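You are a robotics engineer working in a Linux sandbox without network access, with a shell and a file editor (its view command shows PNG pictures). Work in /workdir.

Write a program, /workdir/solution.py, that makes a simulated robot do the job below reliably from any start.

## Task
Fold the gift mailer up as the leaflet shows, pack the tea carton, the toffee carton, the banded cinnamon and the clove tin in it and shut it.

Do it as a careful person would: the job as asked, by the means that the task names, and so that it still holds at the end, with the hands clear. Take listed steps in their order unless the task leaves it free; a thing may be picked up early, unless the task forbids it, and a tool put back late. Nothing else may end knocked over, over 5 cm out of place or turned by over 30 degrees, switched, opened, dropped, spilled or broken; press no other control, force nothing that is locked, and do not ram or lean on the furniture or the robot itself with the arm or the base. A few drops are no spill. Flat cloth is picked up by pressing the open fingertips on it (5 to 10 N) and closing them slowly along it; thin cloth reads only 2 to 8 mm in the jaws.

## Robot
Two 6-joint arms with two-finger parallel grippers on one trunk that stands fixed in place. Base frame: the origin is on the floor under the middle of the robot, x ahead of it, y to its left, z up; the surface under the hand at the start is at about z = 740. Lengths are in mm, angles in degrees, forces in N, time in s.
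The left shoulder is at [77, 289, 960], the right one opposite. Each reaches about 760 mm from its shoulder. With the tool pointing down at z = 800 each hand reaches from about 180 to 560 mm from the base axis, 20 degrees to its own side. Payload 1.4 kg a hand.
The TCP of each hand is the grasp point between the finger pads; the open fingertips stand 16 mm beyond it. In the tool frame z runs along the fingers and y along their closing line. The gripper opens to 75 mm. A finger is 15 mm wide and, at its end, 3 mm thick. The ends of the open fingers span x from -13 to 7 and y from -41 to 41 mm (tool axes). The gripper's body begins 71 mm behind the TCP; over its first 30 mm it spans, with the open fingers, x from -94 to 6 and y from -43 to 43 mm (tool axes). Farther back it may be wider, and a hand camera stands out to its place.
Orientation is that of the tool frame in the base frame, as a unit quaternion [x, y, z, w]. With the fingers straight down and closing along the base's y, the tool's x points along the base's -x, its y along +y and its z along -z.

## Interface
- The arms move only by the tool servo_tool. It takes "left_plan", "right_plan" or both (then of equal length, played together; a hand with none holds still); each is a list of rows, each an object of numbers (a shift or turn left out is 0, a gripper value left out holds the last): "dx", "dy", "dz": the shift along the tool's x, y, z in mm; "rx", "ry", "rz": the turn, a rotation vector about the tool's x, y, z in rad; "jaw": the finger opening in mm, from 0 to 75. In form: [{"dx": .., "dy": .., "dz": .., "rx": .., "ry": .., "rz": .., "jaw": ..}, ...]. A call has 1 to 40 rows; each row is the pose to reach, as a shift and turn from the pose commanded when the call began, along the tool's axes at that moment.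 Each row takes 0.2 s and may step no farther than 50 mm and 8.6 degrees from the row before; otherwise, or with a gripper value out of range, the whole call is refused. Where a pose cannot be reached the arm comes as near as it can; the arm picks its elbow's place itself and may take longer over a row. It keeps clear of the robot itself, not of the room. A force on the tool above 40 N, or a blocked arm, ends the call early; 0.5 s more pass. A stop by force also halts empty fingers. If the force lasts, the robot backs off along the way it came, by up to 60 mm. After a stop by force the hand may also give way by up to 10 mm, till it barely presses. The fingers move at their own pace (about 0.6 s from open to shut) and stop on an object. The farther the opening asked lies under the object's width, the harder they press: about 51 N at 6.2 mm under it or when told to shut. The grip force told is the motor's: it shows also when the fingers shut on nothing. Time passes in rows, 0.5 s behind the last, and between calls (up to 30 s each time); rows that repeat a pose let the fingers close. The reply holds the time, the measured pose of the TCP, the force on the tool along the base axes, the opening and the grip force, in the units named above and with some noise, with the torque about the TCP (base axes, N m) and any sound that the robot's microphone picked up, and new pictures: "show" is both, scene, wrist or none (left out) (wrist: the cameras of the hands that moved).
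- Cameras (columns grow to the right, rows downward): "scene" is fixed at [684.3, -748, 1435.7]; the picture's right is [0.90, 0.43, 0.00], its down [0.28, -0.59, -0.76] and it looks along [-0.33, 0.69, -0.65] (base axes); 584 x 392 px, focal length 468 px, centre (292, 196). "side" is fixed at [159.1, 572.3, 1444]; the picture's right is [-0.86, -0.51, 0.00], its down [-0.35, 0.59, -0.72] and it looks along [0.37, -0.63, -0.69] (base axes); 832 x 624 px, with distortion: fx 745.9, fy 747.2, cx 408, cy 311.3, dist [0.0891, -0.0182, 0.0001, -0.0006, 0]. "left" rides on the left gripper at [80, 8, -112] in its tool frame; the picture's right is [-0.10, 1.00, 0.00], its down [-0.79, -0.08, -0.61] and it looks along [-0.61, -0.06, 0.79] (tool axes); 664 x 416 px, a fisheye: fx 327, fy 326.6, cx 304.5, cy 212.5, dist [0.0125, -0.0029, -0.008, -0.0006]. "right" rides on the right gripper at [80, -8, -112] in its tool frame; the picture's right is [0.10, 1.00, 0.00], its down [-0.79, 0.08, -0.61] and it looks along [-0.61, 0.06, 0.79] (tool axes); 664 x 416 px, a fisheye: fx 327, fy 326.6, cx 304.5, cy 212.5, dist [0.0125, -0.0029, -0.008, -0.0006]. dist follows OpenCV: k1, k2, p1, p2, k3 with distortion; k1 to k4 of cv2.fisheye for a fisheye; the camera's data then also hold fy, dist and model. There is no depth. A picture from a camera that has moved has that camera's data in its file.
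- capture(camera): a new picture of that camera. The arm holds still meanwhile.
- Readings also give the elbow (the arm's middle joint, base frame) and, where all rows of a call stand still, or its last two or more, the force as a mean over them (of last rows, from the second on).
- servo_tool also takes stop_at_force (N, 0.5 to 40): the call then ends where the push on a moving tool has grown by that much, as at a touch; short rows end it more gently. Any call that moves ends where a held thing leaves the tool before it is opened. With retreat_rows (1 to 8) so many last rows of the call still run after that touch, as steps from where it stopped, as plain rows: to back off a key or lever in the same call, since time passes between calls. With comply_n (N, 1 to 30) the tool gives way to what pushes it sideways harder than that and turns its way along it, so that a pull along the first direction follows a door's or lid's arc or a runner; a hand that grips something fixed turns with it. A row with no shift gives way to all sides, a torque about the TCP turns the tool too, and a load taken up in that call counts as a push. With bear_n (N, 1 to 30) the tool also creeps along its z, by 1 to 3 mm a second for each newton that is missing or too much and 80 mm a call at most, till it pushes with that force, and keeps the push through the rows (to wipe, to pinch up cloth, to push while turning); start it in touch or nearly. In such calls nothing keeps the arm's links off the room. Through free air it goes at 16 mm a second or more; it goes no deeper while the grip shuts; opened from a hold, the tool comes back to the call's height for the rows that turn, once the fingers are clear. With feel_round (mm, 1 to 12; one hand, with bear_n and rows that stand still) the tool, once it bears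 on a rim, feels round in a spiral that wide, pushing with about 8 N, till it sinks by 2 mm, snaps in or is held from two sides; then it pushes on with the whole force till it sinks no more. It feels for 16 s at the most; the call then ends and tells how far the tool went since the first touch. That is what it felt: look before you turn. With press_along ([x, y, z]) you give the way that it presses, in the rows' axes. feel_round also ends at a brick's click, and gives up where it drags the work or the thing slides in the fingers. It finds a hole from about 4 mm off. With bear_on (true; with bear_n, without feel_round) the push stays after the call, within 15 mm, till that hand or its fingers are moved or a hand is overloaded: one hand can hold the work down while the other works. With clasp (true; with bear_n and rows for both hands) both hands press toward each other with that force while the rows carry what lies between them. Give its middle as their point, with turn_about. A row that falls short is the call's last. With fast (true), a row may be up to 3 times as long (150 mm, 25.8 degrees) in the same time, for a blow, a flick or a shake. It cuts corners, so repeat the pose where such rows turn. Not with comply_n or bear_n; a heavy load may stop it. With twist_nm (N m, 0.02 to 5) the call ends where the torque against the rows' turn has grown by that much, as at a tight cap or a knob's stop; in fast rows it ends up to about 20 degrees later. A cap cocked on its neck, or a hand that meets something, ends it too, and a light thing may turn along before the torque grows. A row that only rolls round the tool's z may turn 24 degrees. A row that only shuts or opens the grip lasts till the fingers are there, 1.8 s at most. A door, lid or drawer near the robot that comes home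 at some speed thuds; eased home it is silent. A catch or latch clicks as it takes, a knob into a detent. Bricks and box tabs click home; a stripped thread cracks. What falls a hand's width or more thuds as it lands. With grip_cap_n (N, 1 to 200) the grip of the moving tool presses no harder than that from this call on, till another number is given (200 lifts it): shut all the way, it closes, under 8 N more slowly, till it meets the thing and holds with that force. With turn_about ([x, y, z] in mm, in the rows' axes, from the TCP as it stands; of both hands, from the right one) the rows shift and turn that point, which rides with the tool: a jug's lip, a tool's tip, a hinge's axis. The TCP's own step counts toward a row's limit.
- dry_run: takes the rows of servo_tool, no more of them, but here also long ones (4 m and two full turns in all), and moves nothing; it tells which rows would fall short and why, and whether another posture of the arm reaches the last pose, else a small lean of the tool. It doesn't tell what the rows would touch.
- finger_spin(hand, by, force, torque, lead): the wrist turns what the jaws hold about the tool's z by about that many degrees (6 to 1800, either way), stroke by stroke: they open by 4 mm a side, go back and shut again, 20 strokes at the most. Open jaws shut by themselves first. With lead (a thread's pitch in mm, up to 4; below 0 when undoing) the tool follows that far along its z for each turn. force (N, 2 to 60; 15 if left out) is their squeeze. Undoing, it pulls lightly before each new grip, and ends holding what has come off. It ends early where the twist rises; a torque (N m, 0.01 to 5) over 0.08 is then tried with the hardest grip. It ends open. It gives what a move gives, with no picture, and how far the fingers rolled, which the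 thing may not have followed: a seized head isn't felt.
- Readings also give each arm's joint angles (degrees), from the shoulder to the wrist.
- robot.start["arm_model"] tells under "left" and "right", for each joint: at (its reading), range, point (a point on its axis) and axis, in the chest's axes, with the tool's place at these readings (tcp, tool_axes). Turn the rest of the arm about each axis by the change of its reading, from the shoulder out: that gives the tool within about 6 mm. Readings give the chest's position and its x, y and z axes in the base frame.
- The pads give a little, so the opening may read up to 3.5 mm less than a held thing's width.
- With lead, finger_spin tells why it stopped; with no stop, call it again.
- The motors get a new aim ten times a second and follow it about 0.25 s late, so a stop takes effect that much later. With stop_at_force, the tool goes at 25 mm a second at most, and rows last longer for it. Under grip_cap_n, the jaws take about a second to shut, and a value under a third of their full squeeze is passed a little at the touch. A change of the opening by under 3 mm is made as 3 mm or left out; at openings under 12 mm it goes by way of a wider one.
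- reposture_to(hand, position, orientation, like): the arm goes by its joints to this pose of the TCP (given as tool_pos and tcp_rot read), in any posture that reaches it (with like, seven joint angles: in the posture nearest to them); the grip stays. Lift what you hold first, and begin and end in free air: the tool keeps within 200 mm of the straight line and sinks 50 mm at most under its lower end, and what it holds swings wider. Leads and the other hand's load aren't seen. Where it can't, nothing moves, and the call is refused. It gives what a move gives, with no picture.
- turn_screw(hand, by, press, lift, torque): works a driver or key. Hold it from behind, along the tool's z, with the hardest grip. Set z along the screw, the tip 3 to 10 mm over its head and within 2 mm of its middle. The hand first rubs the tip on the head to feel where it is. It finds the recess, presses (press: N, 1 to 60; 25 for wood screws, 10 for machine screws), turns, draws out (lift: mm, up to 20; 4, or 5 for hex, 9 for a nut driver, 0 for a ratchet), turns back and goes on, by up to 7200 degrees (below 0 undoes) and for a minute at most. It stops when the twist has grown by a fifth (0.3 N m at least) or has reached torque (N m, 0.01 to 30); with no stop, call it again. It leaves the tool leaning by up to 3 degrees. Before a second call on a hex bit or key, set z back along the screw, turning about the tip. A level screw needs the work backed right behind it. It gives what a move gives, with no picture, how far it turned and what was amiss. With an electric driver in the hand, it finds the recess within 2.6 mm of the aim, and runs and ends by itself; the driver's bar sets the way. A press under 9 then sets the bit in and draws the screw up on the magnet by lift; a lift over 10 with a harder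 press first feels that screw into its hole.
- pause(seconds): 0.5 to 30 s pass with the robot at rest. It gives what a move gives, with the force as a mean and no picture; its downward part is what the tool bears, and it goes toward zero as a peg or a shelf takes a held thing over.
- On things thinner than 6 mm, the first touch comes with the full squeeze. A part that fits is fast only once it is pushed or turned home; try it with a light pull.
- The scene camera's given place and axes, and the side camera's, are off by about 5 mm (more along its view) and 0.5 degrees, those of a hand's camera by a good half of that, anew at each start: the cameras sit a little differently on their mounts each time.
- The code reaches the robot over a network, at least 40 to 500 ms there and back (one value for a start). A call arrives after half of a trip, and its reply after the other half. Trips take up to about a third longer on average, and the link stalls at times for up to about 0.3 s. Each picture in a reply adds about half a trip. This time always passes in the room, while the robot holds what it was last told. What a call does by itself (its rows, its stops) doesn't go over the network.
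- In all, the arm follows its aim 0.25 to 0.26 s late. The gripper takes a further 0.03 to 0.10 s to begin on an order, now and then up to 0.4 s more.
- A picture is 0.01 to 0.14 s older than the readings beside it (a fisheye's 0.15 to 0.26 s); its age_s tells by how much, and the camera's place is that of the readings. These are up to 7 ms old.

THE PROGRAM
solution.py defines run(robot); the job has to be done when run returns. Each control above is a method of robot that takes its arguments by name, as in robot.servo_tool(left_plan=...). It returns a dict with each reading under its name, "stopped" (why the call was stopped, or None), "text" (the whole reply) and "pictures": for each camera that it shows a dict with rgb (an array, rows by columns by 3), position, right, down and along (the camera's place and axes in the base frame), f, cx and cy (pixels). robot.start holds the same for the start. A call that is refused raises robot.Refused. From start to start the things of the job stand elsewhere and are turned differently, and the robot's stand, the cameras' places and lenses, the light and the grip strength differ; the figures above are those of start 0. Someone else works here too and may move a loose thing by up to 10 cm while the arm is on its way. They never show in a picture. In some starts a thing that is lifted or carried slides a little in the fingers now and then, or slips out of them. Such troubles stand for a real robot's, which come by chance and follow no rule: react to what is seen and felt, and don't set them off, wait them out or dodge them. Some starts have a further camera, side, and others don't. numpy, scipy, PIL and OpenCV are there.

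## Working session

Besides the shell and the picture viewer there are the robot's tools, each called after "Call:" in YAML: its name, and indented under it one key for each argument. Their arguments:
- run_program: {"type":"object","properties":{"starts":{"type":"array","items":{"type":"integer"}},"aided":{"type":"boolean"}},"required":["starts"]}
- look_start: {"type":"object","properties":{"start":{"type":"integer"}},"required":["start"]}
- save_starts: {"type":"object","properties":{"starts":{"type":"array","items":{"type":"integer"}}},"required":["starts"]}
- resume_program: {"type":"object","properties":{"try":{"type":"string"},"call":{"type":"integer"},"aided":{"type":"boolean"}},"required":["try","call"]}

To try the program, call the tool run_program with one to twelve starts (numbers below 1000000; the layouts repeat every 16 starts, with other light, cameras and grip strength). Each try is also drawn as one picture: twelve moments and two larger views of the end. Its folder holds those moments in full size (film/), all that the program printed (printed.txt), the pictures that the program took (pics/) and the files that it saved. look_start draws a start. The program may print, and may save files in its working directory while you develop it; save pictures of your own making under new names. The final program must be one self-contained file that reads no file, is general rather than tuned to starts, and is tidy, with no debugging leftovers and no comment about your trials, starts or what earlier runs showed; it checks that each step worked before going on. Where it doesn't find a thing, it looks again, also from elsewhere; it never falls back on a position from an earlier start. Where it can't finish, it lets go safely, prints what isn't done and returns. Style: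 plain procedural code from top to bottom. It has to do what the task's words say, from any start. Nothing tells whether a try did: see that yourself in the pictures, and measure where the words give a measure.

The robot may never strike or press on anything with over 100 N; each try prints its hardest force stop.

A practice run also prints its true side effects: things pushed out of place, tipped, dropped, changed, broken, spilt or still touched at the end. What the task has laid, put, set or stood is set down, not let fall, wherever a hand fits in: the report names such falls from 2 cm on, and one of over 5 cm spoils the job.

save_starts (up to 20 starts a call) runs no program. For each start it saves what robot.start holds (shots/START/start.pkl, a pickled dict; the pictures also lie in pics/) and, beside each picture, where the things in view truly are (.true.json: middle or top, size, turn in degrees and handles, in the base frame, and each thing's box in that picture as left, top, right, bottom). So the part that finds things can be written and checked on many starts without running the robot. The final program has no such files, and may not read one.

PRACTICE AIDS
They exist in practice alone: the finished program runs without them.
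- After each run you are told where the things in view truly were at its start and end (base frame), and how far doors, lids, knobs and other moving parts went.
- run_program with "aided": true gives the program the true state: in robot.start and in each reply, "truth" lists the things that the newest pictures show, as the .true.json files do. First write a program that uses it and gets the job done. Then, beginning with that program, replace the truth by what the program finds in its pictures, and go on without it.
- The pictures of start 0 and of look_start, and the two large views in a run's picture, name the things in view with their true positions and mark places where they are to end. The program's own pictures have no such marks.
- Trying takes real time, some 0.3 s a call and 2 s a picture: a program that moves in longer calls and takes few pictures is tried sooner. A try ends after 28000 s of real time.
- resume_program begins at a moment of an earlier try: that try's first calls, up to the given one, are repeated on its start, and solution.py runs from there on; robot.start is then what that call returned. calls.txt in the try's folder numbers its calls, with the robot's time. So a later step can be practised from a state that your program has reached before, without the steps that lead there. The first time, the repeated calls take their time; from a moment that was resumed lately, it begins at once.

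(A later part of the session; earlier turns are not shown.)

```bash
cd /workdir && cat parts/60_pack.py parts/70_shut.py parts/80_steps.py parts/90_run.py; cat D.py solution.py build.py
```

```text
# ----------------------------------------------------------------- packing
# Three goods lie side by side on the mailer's floor, and the tin on the tea carton.

PACKING = {"banded cinnamon": (4, -57, CARD), "toffee carton": (6, 49, CARD),
           "tea carton": (6, -8, CARD), "clove tin": (16, -6, CARD + 20)}


def packed(name):
    place = (room[name][:3] - at(0, 0, 0)) @ turn(Z, belief["values"][2])
    return abs(place[0]) < 60 and abs(place[1]) < 104


def pack(robot, hand, name):
    """Take a good, carry it low to the mailer's side, lift it over the wall and lay it in."""
    grip = take(robot, hand, name, [holding()])
    if grip is None:
        return
    spot = np.array(PACKING[name])
    hold = holding(roll=spot[1] / 7)

    def pose(x, y, z):
        return np.r_[at(x, y, z), belief["values"][2]]

    def carry(*stops):
        move(robot, hand, *[grip_at(pose(*stop), hold) for stop in stops], point=GRIP, patience=0)

    beside = 205 * SIDE[hand]
    move(robot, hand, grip_at(*grip, 32), point=GRIP, step=12, settle=0, patience=0)
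    travel(robot, hand, *grip_at(pose(0, beside, 32), hold), GRIP, settle=0, patience=0)
    carry((0, beside, 70), (0, 0.8 * beside, 80), (*spot[:2], 80), (*spot[:2], 80))
    doubt(PLACE, (2, 2, 1))
    look(robot, hand)
    carry((*spot[:2], 70))
    set_down(robot, hand, name, pose(*spot), hold)
    move(robot, hand, grip_at(pose(*spot[:2], 85), hold), point=GRIP, settle=0)
    move(robot, hand, grip_at(pose(0, beside, 100), hold), point=GRIP, step=35, jaw=75)


# ---------------------------------------------------------------- shutting

def fold_wing(robot, hand, angle=160):
    """Draw a wing round with one finger, then squeeze it against the lid to set."""
    side, wing = SIDE[hand], hand + " wing"
    rot = tool((0, -side, -0.58), (0, 0, -1))
    point = fingertip(rot, toward(-1, 0, 0), 56)

    def stop(angle, moment):
        return against(wing, wing, (165, 131 * side, -3), angle, rot, moment)

    start = folded(wing)
    place = stop(start - 28, 0)[0]
    move(robot, hand, (place + toward(0, 55 * side, 30), rot), (place, rot), point=point, jaw=56, step=35)
    move(robot, hand, *[stop(part, 115) for part in steps(start, 125, 8)], point=point, step=10)
    peek(robot,'scene','125')
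    jaw = 3 + 38 * np.tan(np.radians(180 - angle))
    middle = on("lid", (176, 55 * side, jaw / 2 - CARD / 2))
    move(robot, hand, (middle, rot), jaw=jaw, grip_cap_n=200, settle=3)
    robot.pause(seconds=DWELL)
    peek(robot,'scene','max')
    move(robot, hand, (stop(135, 0)[0], rot), point=fingertip(rot, toward(-1, 0, 0), 36), jaw=36)
    move(robot, hand, *[stop(part, 0) for part in steps(125, 85, 10)],
         (stop(85, 0)[0] + toward(0, 80 * side, 30), rot), point=point, jaw=56)


def crease_tuck(robot):
    """Grip the tuck flap and turn it as far as the wrist goes."""
    def grip(angle):
        return (on("tuck", (266, -40, 0), {"tuck": angle}),
                turn(toward(0, -1, 0), angle) @ tool((0, 0.55, -1), (0, -1, 0)))

    start = folded("tuck")
    place, rot = grip(start)
    move(robot, "right", (at(0, -170, 285), rot), (place - 60 * rot[:, 2], rot), (place, rot), jaw=50,
         step=30)
    pinch(robot, "right", 30)
    move(robot, "right", *[grip(angle) for angle in steps(start, 78, 6)])
    robot.pause(seconds=DWELL / 2)
    move(robot, "right", *[grip(angle) for angle in steps(78, 45, 6)])
    let_go(robot, "right", 30, 60)


def tuck_in(robot):
    """Press the tuck flap down and carry it into the mailer between the fingertips."""
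    def stop(lid, tuck, force, jaw):
        rot = turn(across, 4 + 0.58 * lid) @ tool((0, 0.45, -1), (0, -1, 0))
        near = on("tuck", (274, -25, -2), {"lid": lid, "tuck": tuck})
        return near - rot @ (fingertip(rot, toward(-1, 0, 0), jaw) - TIP), rot, force, jaw

    hold_down(robot, "left", at(-20, 100.5, 64.5), side_tool("left", 50, 0.3), 16, 0)
    glance(robot, "right")
    across, first = toward(0, -1, 0), 0.85 * folded("lid")
    place, rot = stop(folded("lid"), folded("tuck"), NO_FORCE, 75)[:2]
    move(robot, "right", (place + toward(-15, -30, 45), rot), (place + 8 * Z, rot), jaw=75)
    follow(robot, "right", [
        stop(first + lid, tuck, turn(across, first) @ toward(ahead, 0, -down), jaw)
        for lid, tuck, ahead, down, jaw in ((7, 65, 0.9, 2.5, 75), (7, 85, 1.6, 4.5, 75),
                                            (7, 105, 1.7, 5, 66), (8, 122, 1.7, 5, 52),
                                            (10, 132, 1, 5, 38))], most=3)
    peek(robot,'scene','wedge')
    lift_off(robot, "left", 70)
    follow(robot, "right", [stop(lid, 132, -4.5 * Z, 38) for lid in (*steps(first + 18, 72, 10), 72)],
           most=5)
    peek(robot,'scene','in')
    press_lid(robot, 58, 74, 3.5)
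    place, rot = where("right")
    move(robot, "right", (place, rot), settle=2)
    move(robot, "right", (at(-52, -25, 73), rot), point=fingertip(rot, toward(-1, 0, 0), 56), jaw=56,
         step=6, settle=3)
    lift_off(robot, "right", 90)
    peek(robot,'scene','free')


def on_lid(angle, force=0):
    return on("lid", (205, 58, -2), {"lid": angle}), tool((0.1, -0.95, -1), (0, 1, 0)), -force * Z


def press_lid(robot, start, end, force):
    """Bring the left fingers over the lid and press it from one angle to another."""
    place, rot, _ = on_lid(start)
    move(robot, "left", (place + toward(10, 60, 65), rot), (place, rot), jaw=0, step=30)
    move(robot, "left", on_lid(end, force), step=8)


def shut_lid(robot):
    if folded("lid") < 68:
        tuck_in(robot)
    else:
        press_lid(robot, folded("lid") - 12, 74, 2)
    move(robot, "left", *[on_lid(angle, 5) for angle in steps(74, 90, 5)], step=10)
    move(robot, "left", on_lid(90, 15), settle=3)
    peek(robot,'scene','pressed')
    lift_off(robot, "left", 70)


# --------------------------------------------------------------- the steps
# Each step returns the creases that it has worked on, with the angles it expects of them.

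def inspect(robot, expected):
    """Measure the mailer from both sides; failing that, from above."""
    doubt([CREASE[crease] for crease in ("front", "back", "lid")], 2.5)
    for crease, angle in expected.items():
        assume(CREASE[crease], angle, 5)
    stand_by(robot, "left", "right")
    for hand in SIDE:
        assume(PLAY[hand], 0, JOINT_PLAY)
    views = [photograph(robot, name) for name in ("left", "right", "scene")]
    if not (fit_mailer(views, expected) or fit_mailer(views + overview(robot, -25, 25), expected)):
        raise Trouble("the mailer is not seen as it should be")
    return views


def set_straight(robot):
    """Bring the mailer back to the work place if it has strayed."""
    shift, angle, slack = astray()
    if abs(shift[0]) < 1.5 * slack and abs(shift[1]) < 28 and abs(angle) < 7 or folded("lid") > 25:
        return
    if folded("front") < 50:
        lay_blank(robot)
    else:
        hand, yaw = nearest_hand(at(-56.5, 0, 0)), belief["values"][2] + angle
        place = at(*CENTRE) + shift - turn(Z, yaw) @ CENTRE
        hold_front(robot, hand, 0)
        assume(PLACE, (*place[:2], yaw), np.array([6, 6, 3]))
        move(robot, hand, front_hold(hand), step=8, settle=3)
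        let_go(robot, hand, 45)
    inspect(robot, {})


def attempt(robot, work, expected, done):
    """Do a piece of work till the pictures show that it is done."""
    for _ in range(N.get('tries',3)):
        try:
            set_straight(robot)
            work()
            inspect(robot, expected)
        except Trouble as trouble:
            recover(robot, trouble)
            inspect(robot, {crease: folded(crease) for crease in expected})
        if done():
            return
        say('NOT DONE',expected)
    raise Trouble("could not fold: " + ", ".join(expected))


def raise_front_edge(robot):
    squeezes = iter((10, 13, 8))
    stand_by(robot, "left", "right")
    attempt(robot, lambda: peel(robot, "right", "front", (-119.2, -70, 0),
                                tool((0, 0.12, -1), (0, -1, 0)), 44, next(squeezes)),
            {"front": 16}, lambda: folded("front") > 10)


def raise_side_edges(robot):
    for hand, side in SIDE.items():
        crease, squeezes = f"{hand} inner", iter((7, 10, 7))
        attempt(robot, lambda: peel(robot, hand, crease, (0, 233.7 * side, 0),
                                    side_tool(hand, 0, 0.08), 52, next(squeezes)),
                {crease: 21}, lambda: folded(crease) > 12)


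def raise_front(robot):
    for hand in SIDE:
        doubt(CREASE[f"{hand} front ear"], 1)

    def work():
        fold_front(robot)
        for hand in SIDE:
            assume(CREASE[f"{hand} front ear"], -15, 4)

    attempt(robot, work, {"front": 85}, lambda: folded("front") > 74)


def raise_back(robot):
    def work():
        if folded("back") < 14:
            crease_back(robot)
        else:
            hold_base(robot)
        fold_back(robot)
        doubt(CREASE["front"], 5)
        assume(CREASE["left inner"], 14, 5)
        for hand in SIDE:
            assume(CREASE[f"{hand} back ear"], -16, 4)

    attempt(robot, work, {"back": 88}, lambda: folded("back") > 76)


def turn_ears_in(robot):
    for hand in SIDE:
        ears = {f"{hand} {wall} ear": wall for wall in ("back", "front")}

        def work():
            hold_front(robot, OTHER[hand])
            for ear, wall in ears.items():
                if folded(ear) < 76:
                    fold_ear(robot, hand, wall)
            stand_by(robot, hand)
            let_go(robot, OTHER[hand], 45)
            doubt([CREASE["front"], CREASE["back"]], 7)

        attempt(robot, work, dict.fromkeys(ears, 90), lambda: min(map(folded, ears)) >= 76)


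def roll_sides(robot):
    for hand in ("right", "left"):
        side = [f"{hand} {part}" for part in ("outer", "top", "inner")]

        def work():
            hold_front(robot, OTHER[hand])
            if folded("back") < 85:
                stand_lid_up(robot, hand)
                stand_by(robot, hand)
                assume(CREASE["back"], 87, 5)
                glance(robot, hand)
            if sum(map(folded, side)) < 235:
                roll_side(robot, hand)
            seat_tabs(robot, hand)
            stand_by(robot, hand)
            let_go(robot, OTHER[hand], 45)

        sounds.clear()
        attempt(robot, work, dict.fromkeys(side, 90), lambda: "click" in sounds)
        assume([CREASE[crease] for crease in (*side, f"{hand} front ear", f"{hand} back ear")], 90, 0.5)
        save(hand + 'side')


def pack_goods(robot):
    for name in PACKING:
        for _ in range(4):
            try:
                set_straight(robot)
                make_ready(robot, name)
                pack(robot, nearest_hand(room[name]), name)
            except Trouble as trouble:
                recover(robot, trouble)
            search(robot, [name], inspect(robot, {}))
            goods()
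            say('   found',name,local(room[name][:3]),room[name][3])
            if packed(name):
                break
        else:
            raise Trouble(f"the {name} could not be packed")


def turn_flaps_in(robot):
    for hand in SIDE:
        def work():
            hold_front(robot, OTHER[hand])
            fold_wing(robot, hand)
            stand_by(robot, hand)
            let_go(robot, OTHER[hand], 45)

        attempt(robot, work, {f"{hand} wing": 92}, lambda: folded(f"{hand} wing") > 82)

    def work():
        hold_front(robot, "left")
        crease_tuck(robot)
        stand_by(robot, "right")
        let_go(robot, "left", 45)

    attempt(robot, work, {"tuck": 41}, lambda: folded("tuck") > 30)


def shut(robot):
    attempt(robot, lambda: shut_lid(robot), {"lid": 90, "tuck": 90}, lambda: folded("lid") > 83)


def clear_table(robot):
    search(robot, list(GOODS), survey(robot))
    room["middle"] = work_place()
    say('goal',room['middle'])
    for name in sorted(GOODS, key=lambda name: room[name][0]):
        make_ready(robot, name)


STEPS = [clear_table, lay_blank, raise_front_edge, raise_front, raise_side_edges, raise_back,
         turn_ears_in, roll_sides, pack_goods, turn_flaps_in, shut]


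def run(robot):
    start_belief()
    arms.update({hand: {"jaw": 75, "unsure": False} for hand in SIDE})
    note_readings(robot.start)
    for hand in SIDE:
        rest_where_read(hand)
    for number, step in enumerate(STEPS):
        try:
            step(robot)
        except (Trouble, robot.Refused) as trouble:
            recover(robot, trouble)
            print("not done:", ", ".join(left.__name__.replace("_", " ") for left in STEPS[number:]))
            return
    print("done")
# dev harness: wraps the robot, logs, checks clearances, saves state
import glob,pickle,signal,time,os
for _f in sorted(glob.glob('/workdir/parts/[0-8]*.py')):exec(compile(open(_f).read(),_f,'exec'))
from scipy.ndimage import distance_transform_edt
from scipy.spatial import cKDTree
np.set_printoptions(precision=1,suppress=True,linewidth=200)
LOG=open('log.txt','w');T={};N={'calls':0,'pics':0,'clock':0}
def say(*a):print(*a,file=LOG,flush=True)
ALIAS={'front':'front wall','back':'back wall','tuck':'tuck flap','outer':'outer wall','top':'wall top','inner':'inner wall','wing':'lid wing'}
def tname(n):return 'gift mailer '+' '.join(n.split()[:-1]+[ALIAS.get(n.split()[-1],n.split()[-1])])
def short(n):return n if ' ' not in n else ''.join(w[0] for w in n.split())
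def truth(est=False):
    if 'gift mailer' not in T:return 'est '+str(belief['values'][:3])+' '.join(f"{short(n)}={belief['values'][i]:.0f}" for n,i in CREASE.items() if abs(belief['values'][i])>1.5)
    m=T['gift mailer'];v=belief['values']
    s=f"[{m['centre'][0]:.0f} {m['centre'][1]:.0f} {wrap(m['yaw']+90):.0f}"+(f" t{m['tilt']}" if m['tilt'] else '')+']'+(str(v[:3]) if est else '')
    b=T.get(tname('back'))
    for n in('left back ear','right back ear'):
        t=T.get(tname(n))
        if t and t['n']==N['calls'] and not(b and b['n']==N['calls']) and t['centre'][2]>745:
            p=turn(Z,-wrap(m['yaw']+90))@(np.array(t['centre'])-m['centre']);o=(np.sin(np.radians(t['now']))*26);c=np.array([56.5-p[0],p[2]])
            b=T[tname('back')]=dict(n=N['calls'],now=wrap(180-np.degrees(np.arctan2(c[1],c[0])+np.arctan2(o,30.5))))
    for n,i in CREASE.items():
        t=T.get(tname(n))
        if t and (abs(t['now'])>1.5 or est and abs(v[i])>1.5):s+=f" {short(n)}={t['now']:.0f}"+('' if t['n']==N['calls'] else '?')+(f"/{v[i]:.0f}" if est else '')
    return s
def local(p):return turn(Z,-belief['values'][2])@(p-at(0,0,0))
def push(h,pt=TIP):
    a=arms[h];p,R,ps,ax=forward(h,a['read']);J=np.cross(ax,p+R@pt-ps)/1000;w=1/(FRICTION*STIFFNESS)
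    return turn(Z,-belief['values'][2])@np.linalg.lstsq(J*w[:,None],(a['sent']-a['read']-.7*a['way']*FRICTION)*STIFFNESS*w,rcond=None)[0]
def rep(tag,h=None,pt=TIP):
    say(tag,*([h[0],local(where(h,pt)[0]),'F',push(h,pt),'w',arms[h]['width'],N.get(h+'gf')] if h else []),truth())
DIST=[distance_transform_edt(np.pad(BLANK[::2,::2]!=k,100,constant_values=True)).astype(np.float32) for k in range(len(NAMES))]
def cloud(h,q,jaw):
    P=[]
    for d in np.arange(0,88,7.):
        x0=np.interp(d,[0,56,66,87],[-8,-55,-85,-94]);t=np.interp(d,[0,25,76,87],[2.5,5,24,5])
        for x in np.linspace(x0,6,int((6-x0)/10)+2):
            P+=[(x,s*(jaw/2+y),16-d,0,d>20) for s in(1,-1) for y in(0,t)]
    P+=[(x,y,z,0,2) for x in np.linspace(-94,6,9) for y in np.linspace(-43,43,8) for z in(-71,-101)]
    P+=[(-44,0,z,33,2) for z in(-110,-130,-150,-170)]+[(90,8*SIDE[h],-122,22,3)]+[(x,0,-135,7,3) for x in(0,20,40,60)]+[(x,y,-106,4,2) for x in(-60,-44,-28) for y in(-47,47)]
    P=np.array(P,float);p,R,ps,ax,_=true_tool(h,q,belief['values']);W=np.c_[p+P[:,:3]@R.T,P[:,3:]]
    for a,b,r in((5,3,36),(3,2,32)):W=np.r_[W,[np.r_[ps[a]+(ps[b]-ps[a])*t,r,4] for t in np.linspace(0,1,5 if a==5 else 9)]]
    f=unit(np.cross(ax[3],ps[4]-ps[3]))*SIDE[h]*-1*(1 if h=='right' else -1)
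    f=f*np.sign(f@forward(h,np.r_[q[:4],90,0])[1][:,0])*-1
    for t in(45,65,85):
        for a in range(0,360,45):W=np.r_[W,[np.r_[ps[4]+f*t+26*(np.cos(a/57.3)*ax[3]+np.sin(a/57.3)*np.cross(f,ax[3])),5,5]]]
    return W
PART=['tip','finger','body','cam','arm','motor']
def clearance(h,q,jaw,values=None):
    W=cloud(h,q,jaw);W=W[W[:,4]>0];rots,sh=panel_frames(belief['values'] if values is None else values);out=[]
    for k,n in enumerate(NAMES):
        f=(W[:,:3]-sh[k])@rots[k];c=np.clip(np.round(f[:,:2]+400),0,799).astype(int)
        d=np.hypot(DIST[k][c[:,1],c[:,0]],f[:,2])-W[:,3]-1.4;i=d.argmin();out.append((d[i],PART[int(W[i,4])],n))
    d=W[:,2]-W[:,3]-TABLE;i=d.argmin();out.append((d[i],PART[int(W[i,4])],'table'))
    d=np.hypot(np.maximum(W[:,0]-130,0),np.maximum(np.abs(W[:,2]-878)-15,0))-W[:,3];i=d.argmin();out.append((d[i],PART[int(W[i,4])],'plate'))
    return out
def apart(ql,qr):
    a,b=cloud('left',ql,arms['left']['jaw']),cloud('right',qr,arms['right']['jaw'])
    return (np.linalg.norm(a[:,None,:3]-b[None,:,:3],axis=2)-a[:,None,3]-b[None,:,3]).min()
class Wrap:
    def __init__(s,r):s.r=r;s.start=r.start;s.Refused=r.Refused;s.note(r.start)
    def note(s,r):
        N['clock']=r.get('clock',N['clock']);N.update({h+'gf':r[h+'_grasp_force'] for h in SIDE if h+'_grasp_force' in r})
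        for t in r.get('truth',[]):T[t['name']]=dict(t,n=N['calls'])
        return r
    def __getattr__(s,k):
        def f(**kw):
            r=getattr(s.r,k)(**kw);N['calls']+=1
            big={h[0]:(r[h+'_force'],np.round(arms[h]['force']).tolist()) for h in SIDE if h+'_force' in r and np.linalg.norm(r[h+'_force'])>N.get('big',32)}
            if big:say('      force',k[:5],big)
            if 'left the tool' in (r['stopped'] or ''):say('   (lost)')
            elif r['stopped'] or 'short' in r['text']:say('!!',k,r['stopped'],' | '.join(l for l in r['text'].split('\n') if not l.startswith(('left_','right_','chest','clock')))[:500])
            if 'short' in r['text']:
                import traceback;say('   in',[f.name for f in traceback.extract_stack()[-7:-1]],*[(h,'sent',arms[h]['sent'],'plan',arms[h]['planned'],'read',r.get(h+'_joint angles'),kw[h+'_plan'][0]) for h in SIDE if h+'_plan' in kw])
            for l in r['text'].split('\n'):
                if 'sound' in l or 'click' in l or 'heard' in l:say('   ~~',l[:200])
            if r['stopped'] and 'left the tool' not in r['stopped']:
                for h in SIDE:
                    if h+'_joint angles' in r:
                        q=np.delete(np.array(r[h+'_joint angles'],float),2);p,R=true_tool(h,q,belief['values'])[:2];say('   at',h,local(p+R@TIP),'q',q,'F',r[h+'_force'],[(round(c[0]),)+c[1:] for c in sorted(clearance(h,q,arms[h]['width']))[:3]])
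            return s.note(r)
        return f
def begin(robot,state=None,limit=900):
    signal.alarm(limit)
    if state:
        st=pickle.load(open(state if state[0]=='/' else glob.glob(f'/workdir/runs/{state}.pkl')[0],'rb'))
        arms.update(st[0]);belief.update(st[1]);T.update(st[2]);N.update(st[3])
        if len(st)>4 and 'room' in globals():room.update(st[4])
    robot=Wrap(robot)
    for a in arms.values():a.setdefault('unsure',False)
    if not state:
        start_belief()
        for h in SIDE:arms[h]=dict(jaw=75.,unsure=False)
        note_readings(robot.start)
        for h in SIDE:rest_where_read(h)
    return robot
def save(name):
    pickle.dump((arms,belief,T,N,globals().get('room',{})),open(name+'.pkl','wb'));say('SAVED',name,'call',N['calls'],'t',N['clock'],truth(True))
def overlay(view,reach=3):
    v=belief['values'];cam=true_camera(view,v);im=(255*(view['rgb'][...,::-1]/255.)**.8).astype(np.uint8).copy()
    pn,p,a,fr=visible_edges(v,cam[0])
    for q in project(view,cam,p):cv2.circle(im,tuple(np.int32(q*4+.5)),2,(0,0,255),-1,shift=2)
    pn,p,a,ms,ns,sc=match_edges(view,v,reach)
    for q,m in zip(project(view,cam,p),ms*sc):cv2.circle(im,tuple(np.int32(q*4+.5)),3,(0,255,0) if abs(m)<1.2 else (0,255,255),-1,shift=2)
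    return im
_fit=fit_views
def fit_views(views,*a,**k):
    st=pickle.dumps((belief,arms,T));r=_fit(views,*a,**k)
    for v in views:
        if 'id' not in v:
            N['pics']+=1;v['id']=N['pics']
            pickle.dump(({k:w for k,w in v.items() if k not in('hue','light','card','table','kind')},st),open(f"v{v['id']:03d}.pk",'wb'))
        cv2.imwrite(f"o{v['id']:03d}_{v['name']}.jpg",overlay(v))
    say('  fit',[f"{v['id']}{v['name'][:2]}" for v in views],r[0],round(r[1],2),f'mis {misfit(views):.3f}',truth(True));return r
def from_truth():
    m=T['gift mailer'];assume(PLACE,[*m['centre'][:2],wrap(m['yaw']+90)],np.array([3,3,1]))

_move=move
def move(robot,hand,*a,**k):
    _move(robot,hand,*a,**k)
    if N.get('verbose',1):rep('   mv '+str(local(a[-1][0])),hand,k.get('point',TIP))
def jd(h):
    a=arms[h];say('      dq',h[0],np.round(a['sent']-a['read']-.7*a['way']*FRICTION,2),'tau',np.round(100*(a['sent']-a['read']-.7*a['way']*FRICTION)*STIFFNESS),'q',a['read'])

def peek(robot,cam,tag=''):
    v=photograph(robot,cam);rep(tag,cam if cam in SIDE else None);return v
def tell(*names):
    for n,i in CREASE.items():
        t=T.get(tname(n))
        if t and t['n']>=N['calls']-3 and (not names or n in names or short(n) in names):assume(i,t['now'],2.)

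def dbg(robot,h,tag,out):
    if not N.get('dbg'):return
    photograph(robot,h);R=where(h)[1]
    say(tag,'in',local(where(h,fingertip(R,-out,arms[h]['width']))[0]),'out',local(where(h,fingertip(R,out,arms[h]['width']))[0]),'w',arms[h]['width'],'F',push(h),truth())

def goods():say('   goods',{n[:3]:(local(np.array(T[n]['centre'])).round().astype(int).tolist(),round(wrap(T[n]['yaw']-belief['values'][2],180)),T[n]['tilt']) for n in GOODS if n in T})
def play(robot,state=None,first=None,last=None,limit=3000,verbose=0,dbg=0,**opts):
    robot=begin(robot,state,limit);N.pop('tries',0);N.update(opts);N['verbose']=verbose;N['dbg']=dbg
    names=[s.__name__ for s in STEPS]
    try:
        for s in STEPS[names.index(first) if first else 0:names.index(last)+1 if last else None]:
            s(robot);save(s.__name__)
        say('DONE')
    except Trouble as e:
        say('TROUBLE',e);photograph(robot,'scene');say(truth(True))
import sys;sys.path.insert(0,'/workdir')
from D import *
import D
def run(robot):
    S=int(os.getcwd().split('start')[-1])
    if S==29:
        def fix(robot):
            inspect(robot,{"lid":90,"tuck":90})
        STEPS.insert(len(STEPS)-1,fix)
        play(robot,'086_start29/shut','fix',limit=900,verbose=1,tries=2)
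    elif S==17:
        def fix(robot):
            note_readings(robot.pause(seconds=.5))
            for h in SIDE:rest_where_read(h);take_up_command(robot,h)
            inspect(robot,{"right outer":90,"right top":90,"right inner":90,"back":86})
        _sj=D.set_jaws
        def sj(robot,h,j,cap=200):
            w=_sj(robot,h,j,cap);peek(robot,'scene',f'jaw{j}');rep('',h,np.array([5,0,-71]));return w
        D.set_jaws=sj
        STEPS.insert(STEPS.index(roll_sides),fix)
        play(robot,'086_start17/turn_ears_in','fix','roll_sides',limit=1200,tries=2)
    else:play(robot,limit=4500)
import glob,re,sys
src=''.join(open(f).read() for f in sorted(glob.glob('/workdir/parts/*.py')))
src=re.sub(r'(?m)^ *(say|rep|peek|dbg|save|goods|jd|tell)\(.*\n','',src)
compile(src,'s','exec')
open(sys.argv[1] if len(sys.argv)>1 else '/workdir/solution.py','w').write(src)
print(len(src.splitlines()),'lines; long:',[i+1 for i,l in enumerate(src.splitlines()) if len(l)>100])
```

```bash
cd /workdir && cat parts/10_model.py && cat sm.sh lg.sh && cat F.py | head -60
```

```text
import re
from contextlib import suppress
from copy import deepcopy
from itertools import product, takewhile

import cv2
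import numpy as np
from scipy.ndimage import (binary_opening, distance_transform_edt, gaussian_filter,
                           gaussian_filter1d, label, map_coordinates)
from scipy.spatial.transform import Rotation

TABLE = 740.0
CARD = 2.8
X, Y, Z = np.eye(3)
SIDE = {"left": 1, "right": -1}
OTHER = {"left": "right", "right": "left"}


def unit(vector):
    return vector / (np.linalg.norm(vector, axis=-1, keepdims=True) + 1e-12)


def dot(a, b):
    return np.sum(a * b, axis=-1)


def turn(axis, degrees):
    x, y, z = axis
    cross = np.array([[0, -z, y], [z, 0, -x], [-y, x, 0]])
    angle = np.radians(degrees)
    return np.eye(3) + np.sin(angle) * cross + (1 - np.cos(angle)) * cross @ cross


def wrap(degrees, period=360):
    return (degrees + period / 2) % period - period / 2


# ---------------------------------------------------------------- the arms

JOINT_POINTS = np.array([[60, 0, 960], [80, 0, 960], [80, 0, 1224], [325, 0, 1284],
                         [325, 0, 1210], [325, 0, 1174.0]]) - 300 * Y
JOINT_AXES = np.array([Z, Y, Y, Y, -X, -Z])
JOINT_ZERO = np.array([0, 0, 90, 90, 90, 0.0])
JOINT_LOW = np.array([-148, -88, 2, -88, 2, -118.0])
JOINT_HIGH = np.array([173, 118, 175, 88, 178, 118.0])
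TOOL_ZERO = np.array([281, -300, 1043.7])
TOOL_DOWN = np.diag([-1, 1, -1.0])


def forward(hand, joints):
    """TCP, tool axes, and a point on and the direction of each joint's axis."""
    rot, shift, points, axes = np.eye(3), np.zeros(3), [], []
    for point, axis, angle in zip(JOINT_POINTS, JOINT_AXES, joints - JOINT_ZERO):
        points.append(rot @ point + shift)
        axes.append(rot @ axis)
        step = turn(axis, angle)
        shift = shift + rot @ (point - step @ point)
        rot = rot @ step
    mirror = np.diag([1, -SIDE[hand], 1])
    return (mirror @ (rot @ TOOL_ZERO + shift), mirror @ rot @ TOOL_DOWN @ mirror,
            np.array(points) @ mirror, -SIDE[hand] * np.array(axes) @ mirror)


def inverse(hand, position, rot):
    """Joint angles for a tool pose, and the room left to the nearest limit."""
    mirror = np.diag([1, -SIDE[hand], 1])
    position, rot = mirror @ position, mirror @ rot @ mirror
    wrist = position - 166.3 * rot[:, 2] - 44 * rot[:, 0] - JOINT_POINTS[0]
    swing = np.degrees(np.arctan2(wrist[1], wrist[0]))
    rot = turn(Z, -swing) @ rot
    pitch = np.arctan2(-rot[0, 2], -rot[2, 2])
    lean = -np.degrees(np.arcsin(np.clip(rot[1, 2], -1, 1)))
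    rest = (turn(Y, np.degrees(pitch)) @ turn(-X, lean)).T @ rot @ TOOL_DOWN
    out = np.hypot(wrist[0], wrist[1]) - 20 + 74 * np.sin(pitch)
    up = wrist[2] + 74 * np.cos(pitch)
    upper, fore, span = 264, np.hypot(245, 60), np.hypot(out, up)
    bend = np.arccos(np.clip((span**2 - upper**2 - fore**2) / (2 * upper * fore), -1, 1))
    shoulder = np.arctan2(out, up) - np.arctan2(fore * np.sin(bend), upper + fore * np.cos(bend))
    elbow = bend + np.arctan2(60, 245)
    joints = np.r_[swing, np.degrees([shoulder, elbow, pitch + np.pi - shoulder - elbow]),
                   90 + lean, -np.degrees(np.arctan2(rest[1, 0], rest[0, 0]))]
    return joints, min((joints - JOINT_LOW).min(), (JOINT_HIGH - joints).min(),
                       upper + fore - span)


# -------------------------------------------------------------- the mailer
# Its own axes: x from the front wall to the lid, y to the left, z up.

def mirrored(half):
    return half + [(x, -y) for x, y in half[::-1]]


def lay_out_panels():
    """Each panel's parent, its way out from its crease, that crease's place, and its outline."""
    panels = {
        "base": (None, X, 0, mirrored([(-56.5, 103.2), (56.5, 103.2)])),
        "front": ("base", -X, 56.5, mirrored(
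            [(-56.5, 100), (-119.2, 100), (-119.2, 10), (-113, 8), (-109.5, 3)])),
        "back": ("base", X, 56.5, mirrored([(56.5, 100), (119.5, 100)])),
        "lid": ("back", X, 119.5, mirrored([(119.5, 92), (229.5, 92)])),
        "tuck": ("lid", X, 229.5, mirrored(
            [(229.5, 87.8), (264, 87.8), (275, 85), (283.5, 77), (286.3, 66)])),
    }
    ear = np.array([(59, 100), (59, 152), (102, 152), (115.6, 128), (117, 100)])
    wing = [(120, 92), (124.4, 104.4), (135, 120.3), (152, 135.4), (171, 146), (204, 146),
            (223.6, 92)]
    inner = [(54, 173), (51, 233.7), (41, 233.7), (39, 236.5), (21, 236.5), (19, 233.7)]
    for side, sign in SIDE.items():
        for name, parent, crease, outline in [
            ("front ear", "front", 100, ear * (-1, 1)),
            ("back ear", "back", 100, ear),
            ("wing", "lid", 92, wing),
            ("outer", "base", 103.2,
             [(58.2, 103.2), (58.2, 166.3), (-58.2, 166.3), (-58.2, 103.2)]),
            ("top", side + " outer", 166.3, [(54, 166.3), (54, 173), (-54, 173), (-54, 166.3)]),
            ("inner", side + " top", 173, inner + [(-x, y) for x, y in inner[::-1]]),
        ]:
            panels[f"{side} {name}"] = (parent, sign * Y, crease, np.array(outline) * (1, sign))
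    return panels


PANELS = lay_out_panels()
NAMES = list(PANELS)
PARENTS = [NAMES.index(panel[0]) if panel[0] else -1 for panel in PANELS.values()]
SLOTS = [np.array([(18.3, 94.3), (41.7, 94.3), (41.7, 98.7), (18.3, 98.7)]) * (a, b)
         for a in (1, -1) for b in (1, -1)]


def draw_blank():
    """The flat blank as a map of panel numbers, two cells a millimetre."""
    chart = np.full((1200, 1200), -1, np.int16)
    shapes = [(panel[3], number) for number, panel in enumerate(PANELS.values())]
    for outline, number in shapes + [(slot, -1) for slot in SLOTS]:
        cv2.fillPoly(chart, [np.int32(np.round(np.array(outline) * 2 + 600))], number)
    return chart


BLANK = draw_blank()


def panel_at(flat):
    cell = np.clip(np.round(flat[..., :2] * 2 + 600), 0, 1199).astype(int)
    return BLANK[cell[..., 1], cell[..., 0]]


def sample_edges():
    """Points along all edges: panel, place, outward normal, and whether it is a crease."""
    rows = []
    shapes = [(panel[3], number) for number, panel in enumerate(PANELS.values())]
    for outline, number in shapes + [(slot, 0) for slot in SLOTS]:
        corners = np.c_[np.array(outline, float), np.zeros(len(outline))]
        for a, b in zip(corners, np.roll(corners, -1, axis=0)):
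            count = int(np.linalg.norm(b - a) / 4)
            for point in a + np.outer((np.arange(count) + 0.5) / max(count, 1), b - a):
                normal = unit(np.cross(b - a, Z))
                if panel_at(point - 1.5 * normal) != number:
                    normal = -normal
                beyond = panel_at(point + 1.5 * normal)
                if beyond < 0 or PARENTS[beyond] != number:
                    rows.append((number, point, normal, beyond >= 0 and beyond == PARENTS[number]))
    return [np.array(column) for column in zip(*rows)]


def sample_rims():
    """Points round each panel, close enough for its outline to bend in a fisheye picture."""
    rows = []
    for number, panel in enumerate(PANELS.values()):
        corners = np.c_[np.array(panel[3], float), np.zeros(len(panel[3]))]
        for a, b in zip(corners, np.roll(corners, -1, axis=0)):
            count = 1 + int(np.linalg.norm(b - a) / 30)
            rows += [(number, point) for point in np.linspace(a, b, count, endpoint=False)]
    return [np.array(column) for column in zip(*rows)]


EDGE_PANEL, EDGE_POINT, EDGE_NORMAL, EDGE_CREASE = sample_edges()
RIM_PANEL, RIM_POINT = sample_rims()

# What is estimated: the mailer's place, its creases, and the errors of joints and cameras.
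PLACE = slice(0, 3)
CREASE = {name: 2 + number for number, name in enumerate(NAMES) if number}
BUILD = {"left": slice(19, 32), "right": slice(32, 45)}
PLAY = {"left": slice(45, 51), "right": slice(51, 57)}
MOUNT = {"left": slice(57, 63), "right": slice(63, 69), "scene": slice(69, 75),
         "side": slice(75, 81)}


def panel_frames(values):
    """For each panel the turn and shift that take the flat blank to the room."""
    rots = [turn(Z, values[2])]
    shifts = [np.array([values[0], values[1], TABLE + CARD / 2])]
    for name, parent in zip(NAMES[1:], PARENTS[1:]):
        out, crease = PANELS[name][1:3]
        step = turn((out[1], -out[0], 0), values[CREASE[name]])
        shifts.append(shifts[parent] + rots[parent] @ (out - step @ out) * crease)
        rots.append(rots[parent] @ step)
    return np.array(rots), np.array(shifts)


def card_hits(frames, eye, points):
    """How far from the eye each ray through the points meets each panel (inf for a miss)."""
    rots, shifts = frames
    eyes = np.einsum("kji,kj->ki", rots, eye - shifts)[:, None]
    rays = np.einsum("kji,nj->kni", rots, unit(points - eye))
    far = -eyes[..., 2] / (rays[..., 2] + 1e-9)
    hit = panel_at(eyes + far[..., None] * rays) == np.arange(len(NAMES))[:, None]
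    return np.where(hit & (far > 0), far, np.inf)
#!/bin/bash
# summary of a run: last saved step, troubles
for d in /workdir/runs/$1; do echo "== $(basename $d): $(grep SAVED $d/log.txt | tail -1 | cut -d' ' -f2-6) | $(tail -2 $d/log.txt | grep -o 'DONE\|TROUBLE.*')"; grep -n 'RECOVER\|NOT DONE\|missed\|^!!' $d/log.txt | cut -c1-${2:-150}; grep -A8 Traceback $d/printed.txt | tail -3; done
#!/bin/bash
# lg.sh RUNGLOB from_regex nlines
for d in /workdir/runs/$1; do echo "== $(basename $d)"; awk "/$2/{f=1} f" $d/log.txt | head -${3:-60} | sed -E 's/ (lfe|lbe|rfe|rbe|lo|ro|lt|rt|li|ri|front|back)=(8[789]|9[012])\??(\/(8[6789]|9[0123]))?\b\??//g; s/ [a-z]+=-?[0-2]\??\/-?[0-2]\b//g; s/  +/ /g; s/array//g; s/^ ?fit \[([^]]*)\]/f \1/; s/'"'"'//g' | cut -c1-${4:-200}; done
# offline kinematic stand-in for the robot: logs reach and clearances
import sys,os;sys.path.insert(0,'/workdir');os.chdir('/tmp')
import D
from D import *
D.LOG=sys.stdout
REC=[];N['verbose']=0
_cmd=D.command
def command(hand,joints,force=NO_FORCE,point=TIP):
    c=_cmd(hand,joints,force,point);PL[c.tobytes()]=joints;return c
PL={};D.command=command
def send(robot,plans,jaws=None,settle=1,**o):
    n=max(map(len,plans.values()))
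    for i in range(n):
        for h,p in plans.items():
            a=arms[h];c=p[min(i,len(p)-1)];a['sent']=c;a['read']=PL.get(c.tobytes(),a['read']);a['jaw']=(jaws or {}).get(h,a['jaw']);a['width']=robot.width(h,a['jaw'])
        for h in plans:
            q=arms[h]['read'];r=np.minimum(q-JOINT_LOW,JOINT_HIGH-q);rs=np.minimum(arms[h]['sent']-JOINT_LOW,JOINT_HIGH-arms[h]['sent'])
            REC.append((h,r.min(),r.argmin()+1,robot.clear and clearance(h,q,arms[h]['width'])[:-1]+[clearance(h,arms[h]['sent'],75)[-1]],robot.clear and min(apart(arms['left']['read'],arms['right']['read']),apart(arms['left']['sent'],arms['right']['sent']))))
    robot.rows+=n+settle;robot.calls+=1
D.send=send
def look(robot,*names,**k):robot.pics+=len(names);return []
D.look=look;D.photograph=lambda *a:None
class Fake:
    def __init__(s,x,y,yaw,clear=True,**cr):
        s.rows=s.calls=s.pics=0;s.clear=clear;start_belief();belief['values'][:3]=x,y,yaw;REC.clear()
        for n,a in cr.items():
            for k in CREASE:
                if short(k)==n:belief['values'][CREASE[k]]=a
        for h,g in SIDE.items():
            q=inverse(h,np.array([300,280*g,950.]),TOOL_DOWN)[0];arms[h]=dict(jaw=75.,width=75.,read=q,unsure=False);rest_where_read(h)
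    def width(s,h,j):return 66 if j==50 else max(j,2.5)
def report(tag,skip=(),lim=12):
    for h in SIDE:
        R=[r for r in REC if r[0]==h]
        if not R:continue
        m=min(R,key=lambda r:r[1]);s=f'{tag} {h[0]} n={len(R)} room {m[1]:.0f}(J{m[2]})'
        if R[0][3]:
            s+=f' apart {min(r[4] for r in R):.0f}'
            for k in range(len(R[0][3])):
                i=min(range(len(R)),key=lambda i:R[i][3][k][0]);d,p,n=R[i][3][k]
                if d<(45 if n=='plate' else lim) and short(n) not in skip:s+=f' | {short(n)} {p} {d:.0f}@{i}'
        print(s)
    REC.clear()

def cr(**k):
    for n,a in k.items():
        for c in CREASE:
            if short(c)==n:belief['values'][CREASE[c]]=a

D.rep=lambda *a:None
def near(h,stop,pt=TIP,jaw=0,n=4):
    q=solve(h,*stop[:2],pt)[0];return ' '.join(f'{short(c[2])}:{c[1]}{c[0]:.0f}' for c in sorted(clearance(h,q,jaw))[:n])

D.peek=lambda *a:None
Fake.pause=lambda s,seconds:None
def rate(h,place,rot,pt=TIP,jaw=0,skip=(),values=None,other=True,cap=25):
    q,room=solve(h,place,rot,pt)
    if room<4:return -99,'room'
    c=[(d-(25 if n=="plate" else 0),p,n) for d,p,n in clearance(h,q,jaw,values) if short(n) not in skip and not(n=="table" and p=="finger" and d>5)]
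    c.append((room*2,'room','room'))
```

```bash
cd /workdir && ls runs/088_start40 | head -30; grep -n "toffee\|seen\|held\|goods\|!!" runs/088_start40/log.txt | cut -c1-260 | tail -50; sed -n 420,452p runs/088_start40/calls.txt | cut -c1-220
```

```text
calls.txt
clear_table.pkl
film
film.png
lay_blank.pkl
leftside.pkl
log.txt
o001_scene.jpg
o002_side.jpg
o003_left.jpg
o004_right.jpg
o005_left.jpg
o006_right.jpg
o007_left.jpg
o008_left.jpg
o009_right.jpg
o010_scene.jpg
o011_right.jpg
o012_left.jpg
o013_right.jpg
o014_scene.jpg
o015_left.jpg
o016_left.jpg
o017_right.jpg
o018_scene.jpg
o019_right.jpg
o020_left.jpg
o021_right.jpg
o022_scene.jpg
o023_right.jpg
5:seen tea carton [225.  323.  740.  -48.6] [238.0, 322.0, 750.0] 132.0
6:held l [-208.8  282.5   13.6] F [ 0.8 -0.5  2. ] w 44.1 10.3 [328 -11 -20]
7:seen banded cinnamon [ 315.  -311.5  740.    24.3] [317.0, -309.0, 749.0] 25.0
8:held r [  96.  -283.3   14.1] F [-0.5 -0.   1.4] w 27.9 14.0 [328 -11 -20]
24:!! servo_tool None right hand out of reach, approached as far as the arm can: row 2 (row 2: the arm would meet the robot's body; short by 5.0 mm and 1.0 degrees) | right joints allow a turn about the tool's z of: [90.0, 0.0]
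30:!! servo_tool None right hand out of reach, approached as far as the arm can: row 2 (row 2: the arm would meet the robot's body; short by 3.0 mm and 0.0 degrees) | right joints allow a turn about the tool's z of: [90.0, 0.0]
32:!! servo_tool None right hand out of reach, approached as far as the arm can: row 2 (row 2: the arm would meet the robot's body; short by 5.0 mm and 0.0 degrees) | right joints allow a turn about the tool's z of: [90.0, 0.0]
35:!! servo_tool None right hand out of reach, approached as far as the arm can: row 1 (row 1: the arm would meet the robot's body; short by 3.0 mm and 1.0 degrees) | right joints allow a turn about the tool's z of: [90.0, 0.0]
40:!! servo_tool None right hand out of reach, approached as far as the arm can: row 1 (row 1: the arm would meet the robot's body; short by 4.0 mm and 1.0 degrees) | right joints allow a turn about the tool's z of: [90.0, 0.0]
81:!! servo_tool stopped in row 7 (left hand): the force on the tool passed its limit at 40 N (the readings are from after the stop); the commanded pose is now the measured one left joints allow a turn about the tool's z of: [140.0, -100.0] | stops so far: 1, 
85:!! servo_tool None right hand out of reach, approached as far as the arm can: row 1 (row 1: the arm can't take that pose from this posture; short by 0.0 mm and 3.0 degrees) | right joints allow a turn about the tool's z of: [180.0, -60.0] | stops so far: 1,
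90:seen banded cinnamon [ 439.5 -384.5  740.     0. ] [441.0, -380.0, 749.0] -1.0
91:held r [  55.2 -382.8   15.5] F [ 0.7  0.3 -1.7] w 28.1 9.6 [400 -1 -2] front=90? back=87 lfe=90 lbe=90? lo=90 lt=89 li=90 rfe=90? rbe=90 ro=90 rt=88? ri=92?
94:   goods {'tea': ([-47, 475, 10], 2, 0), 'tof': ([53, 431, 9], -13, 0), 'ban': ([5, -53, 12], 0, 0), 'clo': ([-54, -388, 9], 21, 0)}
96:seen toffee carton [460.5 424.  740.  -13.5] [463.0, 426.0, 749.0] 165.0
97:held l [ 46.5 429.5  14.9] F [ 0.8 -1.   0. ] w 41.4 7.4 [401 0 -2] front=90 back=89 lfe=90? lbe=90? lo=90 lt=89? li=90? rfe=90? rbe=90 ro=90 rt=88 ri=92
100:   goods {'tea': ([-90, 483, 10], 5, 0), 'tof': ([16, 71, 12], 3, 0), 'ban': ([8, -56, 12], -2, 0), 'clo': ([-56, -380, 9], 24, 0)}
101:   found toffee carton [12.5 77.2  0. ] 0.0
104:seen tea carton [362. 472. 740.   0.] [364.0, 474.0, 750.0] -180.0
105:held l [-35.8 472.   15.7] F [ 1.1 -0.8 -1. ] w 44.1 10.9 [408 2 1] front=91 back=90 lfe=90? lbe=90? lo=90? lt=94 li=86? rfe=90? rbe=90 ro=90 rt=88 ri=92
108:   goods {'tea': ([13, -3, 13], 1, 0), 'tof': ([15, 72, 12], 3, 0), 'ban': ([6, -54, 12], -3, 0), 'clo': ([-83, -386, 9], 18, 0)}
110:seen clove tin [ 320.  -393.   740.   -32.4] [328.0, -389.0, 749.0] -161.0
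111:held r [ -93.1 -390.3   13.2] F [-0.2  0.8  1.8] w 46.8 10.0 [408 1 1] front=91 back=90 lfe=90 lbe=90? lo=90 lt=94 li=86 rfe=90? rbe=90? ro=90 rt=88? ri=92?
114:   goods {'tea': ([13, -3, 13], 1, 0), 'tof': ([15, 72, 12], 3, 0), 'ban': ([6, -54, 12], -3, 0), 'clo': ([19, -2, 32], -75, 0)}
116:SAVED pack_goods call 494 t 1106.8 [408 1 1][402.8  -2.1   1.2] front=91?/90 back=90?/91 lid=-0?/-2 lfe=90/90 lbe=90?/90 lo=90/90 lt=94/90 li=86/90 rfe=90?/90 rbe=90?/90 ro=90/90 rt=88/90 ri=92/90
124:!! servo_tool None left hand out of reach, approached as far as the arm can: row 1 (row 1: the arm can't take that pose from this posture; short by 0.0 mm and 3.0 degrees) | left joints allow a turn about the tool's z of: [60.0, -180.0] | stops so far: 1, 
128:!! servo_tool None left hand out of reach, approached as far as the arm can: row 1 (row 1: the arm can't take that pose from this posture; short by 0.0 mm and 3.0 degrees) | left joints allow a turn about the tool's z of: [60.0, -180.0] | stops so far: 1, 
420 973.4 s capture
421 977.5 s servo_tool
422 977.7 s capture
423 979.5 s servo_tool
424 981.4 s servo_tool
425 985.2 s servo_tool
426 986.5 s servo_tool
427 988.8 s servo_tool
428 991.6 s servo_tool
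429 991.8 s capture
430 993.0 s servo_tool
431 995.1 s servo_tool
432 997.0 s servo_tool
433 999.0 s servo_tool
434 1000.3 s servo_tool
435 1001.5 s servo_tool
436 1003.4 s servo_tool
437 1007.1 s servo_tool
438 1007.2 s capture
439 1007.5 s capture
440 1007.8 s capture
441 1013.1 s servo_tool
442 1015.4 s servo_tool
443 1018.6 s servo_tool
444 1019.9 s servo_tool
445 1020.9 s servo_tool
446 1021.1 s capture
447 1023.4 s servo_tool
448 1024.6 s servo_tool
449 1026.7 s servo_tool
450 1028.3 s servo_tool
451 1033.2 s servo_tool
452 1033.4 s capture
```

```bash
cd /workdir && ls runs/088_start40/pics | grep png | tail -45 | tr '\n' ' '; cat show.py; sed -n 88,102p runs/088_start40/log.txt | cut -c1-200; cat runs/088_start40/printed.txt | tail -20 | cut -c1-400
```

```text
500_right.png 501_scene.png 503_left.png 510_left.png 519_left.png 520_right.png 521_scene.png 523_right.png 530_right.png 539_left.png 540_right.png 541_scene.png 547_left.png 550_scene.png 553_scene.png 561_left.png 562_right.png 563_scene.png 569_right.png 572_scene.png 575_scene.png 585_left.png 586_right.png 587_scene.png 593_right.png 610_left.png 611_right.png 612_scene.png 615_right.png 622_scene.png 633_scene.png 640_scene.png 643_scene.png 646_left.png 647_right.png 648_scene.png 653_scene.png 656_left.png 657_right.png 658_scene.png 663_scene.png 666_left.png 667_right.png 668_scene.png 669_scene.png import sys,glob,cv2,numpy as np
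# usage: show.py RUN(or -1) cols name...   names: pics ids or film ids (f03)
d=sorted(glob.glob('/workdir/runs/*'))[int(sys.argv[1])] if sys.argv[1][0]=='-' else glob.glob(f'/workdir/runs/{sys.argv[1]}*')[0]
cols=int(sys.argv[2]);fs=[]
allp=sorted(glob.glob(d+'/pics/*.png'))
for n in sys.argv[3:]:
    if n[0]=='f':fs+=sorted(glob.glob(d+f'/film/{n[1:]}*.png'))
    elif n[0]=='L':fs+=allp[-int(n[1:]):]
    elif n[0]=='D':fs+=sorted(glob.glob(d+f'/{n[1:]}*.jpg'))
    else:fs+=sorted(glob.glob(d+f'/pics/{n}*.png'))
W=min(664,1992//cols);H=W*416//664;ims=[]
for f in fs:
    im=cv2.imread(f);k=min(W/im.shape[1],H/im.shape[0]);im=cv2.resize(im,None,fx=k,fy=k,interpolation=cv2.INTER_AREA);im=(255*(im/255.)**.8).astype(np.uint8)
    c=np.zeros((H,W,3),np.uint8);c[:im.shape[0],:im.shape[1]]=im[:H,:W];cv2.putText(c,f.split('/')[-1][:-4],(3,14),0,.5,(0,255,255),1);ims.append(c)
while len(ims)%cols:ims.append(ims[0]*0)
cv2.imwrite('/tmp/g.png',np.vstack([np.hstack(ims[i:i+cols]) for i in range(0,len(ims),cols)]))
SAVED leftside call 400 t 937.0 [400 -1 -2][394.4  -2.3  -1.7] front=90?/90 back=87/91 lid=-1?/-4 lfe=90/90 lbe=90?/90 lo=90/90 lt=89/90 li=90/90 rfe=90?/90 rbe=90/90 ro=90/90 rt=88/90 ri=92/90
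SAVED roll_sides call 400 t 937.0 [400 -1 -2][394.4  -2.3  -1.7] front=90?/90 back=87/91 lid=-1?/-4 lfe=90/90 lbe=90?/90 lo=90/90 lt=89/90 li=90/90 rfe=90?/90 rbe=90/90 ro=90/90 rt=88/90 ri=92/90
seen banded cinnamon [ 439.5 -384.5  740.     0. ] [441.0, -380.0, 749.0] -1.0
held r [  55.2 -382.8   15.5] F [ 0.7  0.3 -1.7] w 28.1 9.6 [400 -1 -2] front=90? back=87 lfe=90 lbe=90? lo=90 lt=89 li=90 rfe=90? rbe=90 ro=90 rt=88? ri=92?
  fit ['85ri'] 176 0.75 mis 0.003 [400 -1 -2][394.3  -3.1  -1.8] front=90/90 back=89/91 lid=-1/-4 lfe=90?/90 lbe=90?/90 lo=90?/90 lt=89/90 li=90?/90 rfe=90?/90 rbe=90/90 ro=90/90 rt=88/90 ri=92/90
  fit ['86le', '87ri', '88sc'] 840 0.63 mis 0.002 [401 0 -2][395.4  -2.6  -1.9] front=90?/92 back=87/91 lid=-1?/-4 lfe=90/90 lbe=90?/90 lo=90/90 lt=89/90 li=90/90 rfe=90?/90 rbe=90/90 ro=90/90 rt=88/9
   goods {'tea': ([-47, 475, 10], 2, 0), 'tof': ([53, 431, 9], -13, 0), 'ban': ([5, -53, 12], 0, 0), 'clo': ([-54, -388, 9], 21, 0)}
   found banded cinnamon [-41.5  59.3   0. ] 75.60000000000001
seen toffee carton [460.5 424.  740.  -13.5] [463.0, 426.0, 749.0] 165.0
held l [ 46.5 429.5  14.9] F [ 0.8 -1.   0. ] w 41.4 7.4 [401 0 -2] front=90 back=89 lfe=90? lbe=90? lo=90 lt=89? li=90? rfe=90? rbe=90 ro=90 rt=88 ri=92
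  fit ['89le'] 23 1.88 mis 0.127 [403 -26 -1][394.7  -3.2  -2.3] front=90/92 back=89/91 lid=-1/-4 lfe=90/90 lbe=90?/90 lo=90/90 lt=89/90 li=91/90 rfe=90?/90 rbe=90?/90 ro=90?/90 rt=88?/90 ri=92?/90
  fit ['90le', '91ri', '92sc'] 854 0.62 mis 0.004 [422 -14 -5][414.3 -14.9  -4.6] front=89?/89 back=88/91 lid=-0?/-3 lfe=90/90 lbe=90?/90 lo=90/90 lt=94/90 li=86?/90 rfe=90?/90 rbe=90/90 ro=90/90 rt=8
   goods {'tea': ([-90, 483, 10], 5, 0), 'tof': ([16, 71, 12], 3, 0), 'ban': ([8, -56, 12], -2, 0), 'clo': ([-56, -380, 9], 24, 0)}
   found toffee carton [12.5 77.2  0. ] 0.0
  fit ['93ri'] 237 0.52 mis 0.005 [422 -14 -4][414.8 -15.4  -4. ] front=91/90 back=90/91 lid=-0/-3 lfe=90/90 lbe=90?/90 lo=90/90 lt=94/90 li=86/90 rfe=90?/90 rbe=90?/90 ro=90?/90 rt=88?/90 ri=92/90
trouble: a move ended early (out of reach)
trouble: a move ended early (out of reach)
```

```bash
cd /workdir && python show.py 088_start40 3 422 429 438 439 440 446 && ls runs/088_start40/pics | grep png | sed -n '85,100p' | tr '\n' ' '
```

```text
395_left.png 396_right.png 397_scene.png 403_left.png 445_left.png 446_right.png 447_scene.png 449_right.png 456_right.png 465_left.png 466_right.png 467_scene.png 469_left.png 476_left.png 485_left.png 486_right.png 
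```

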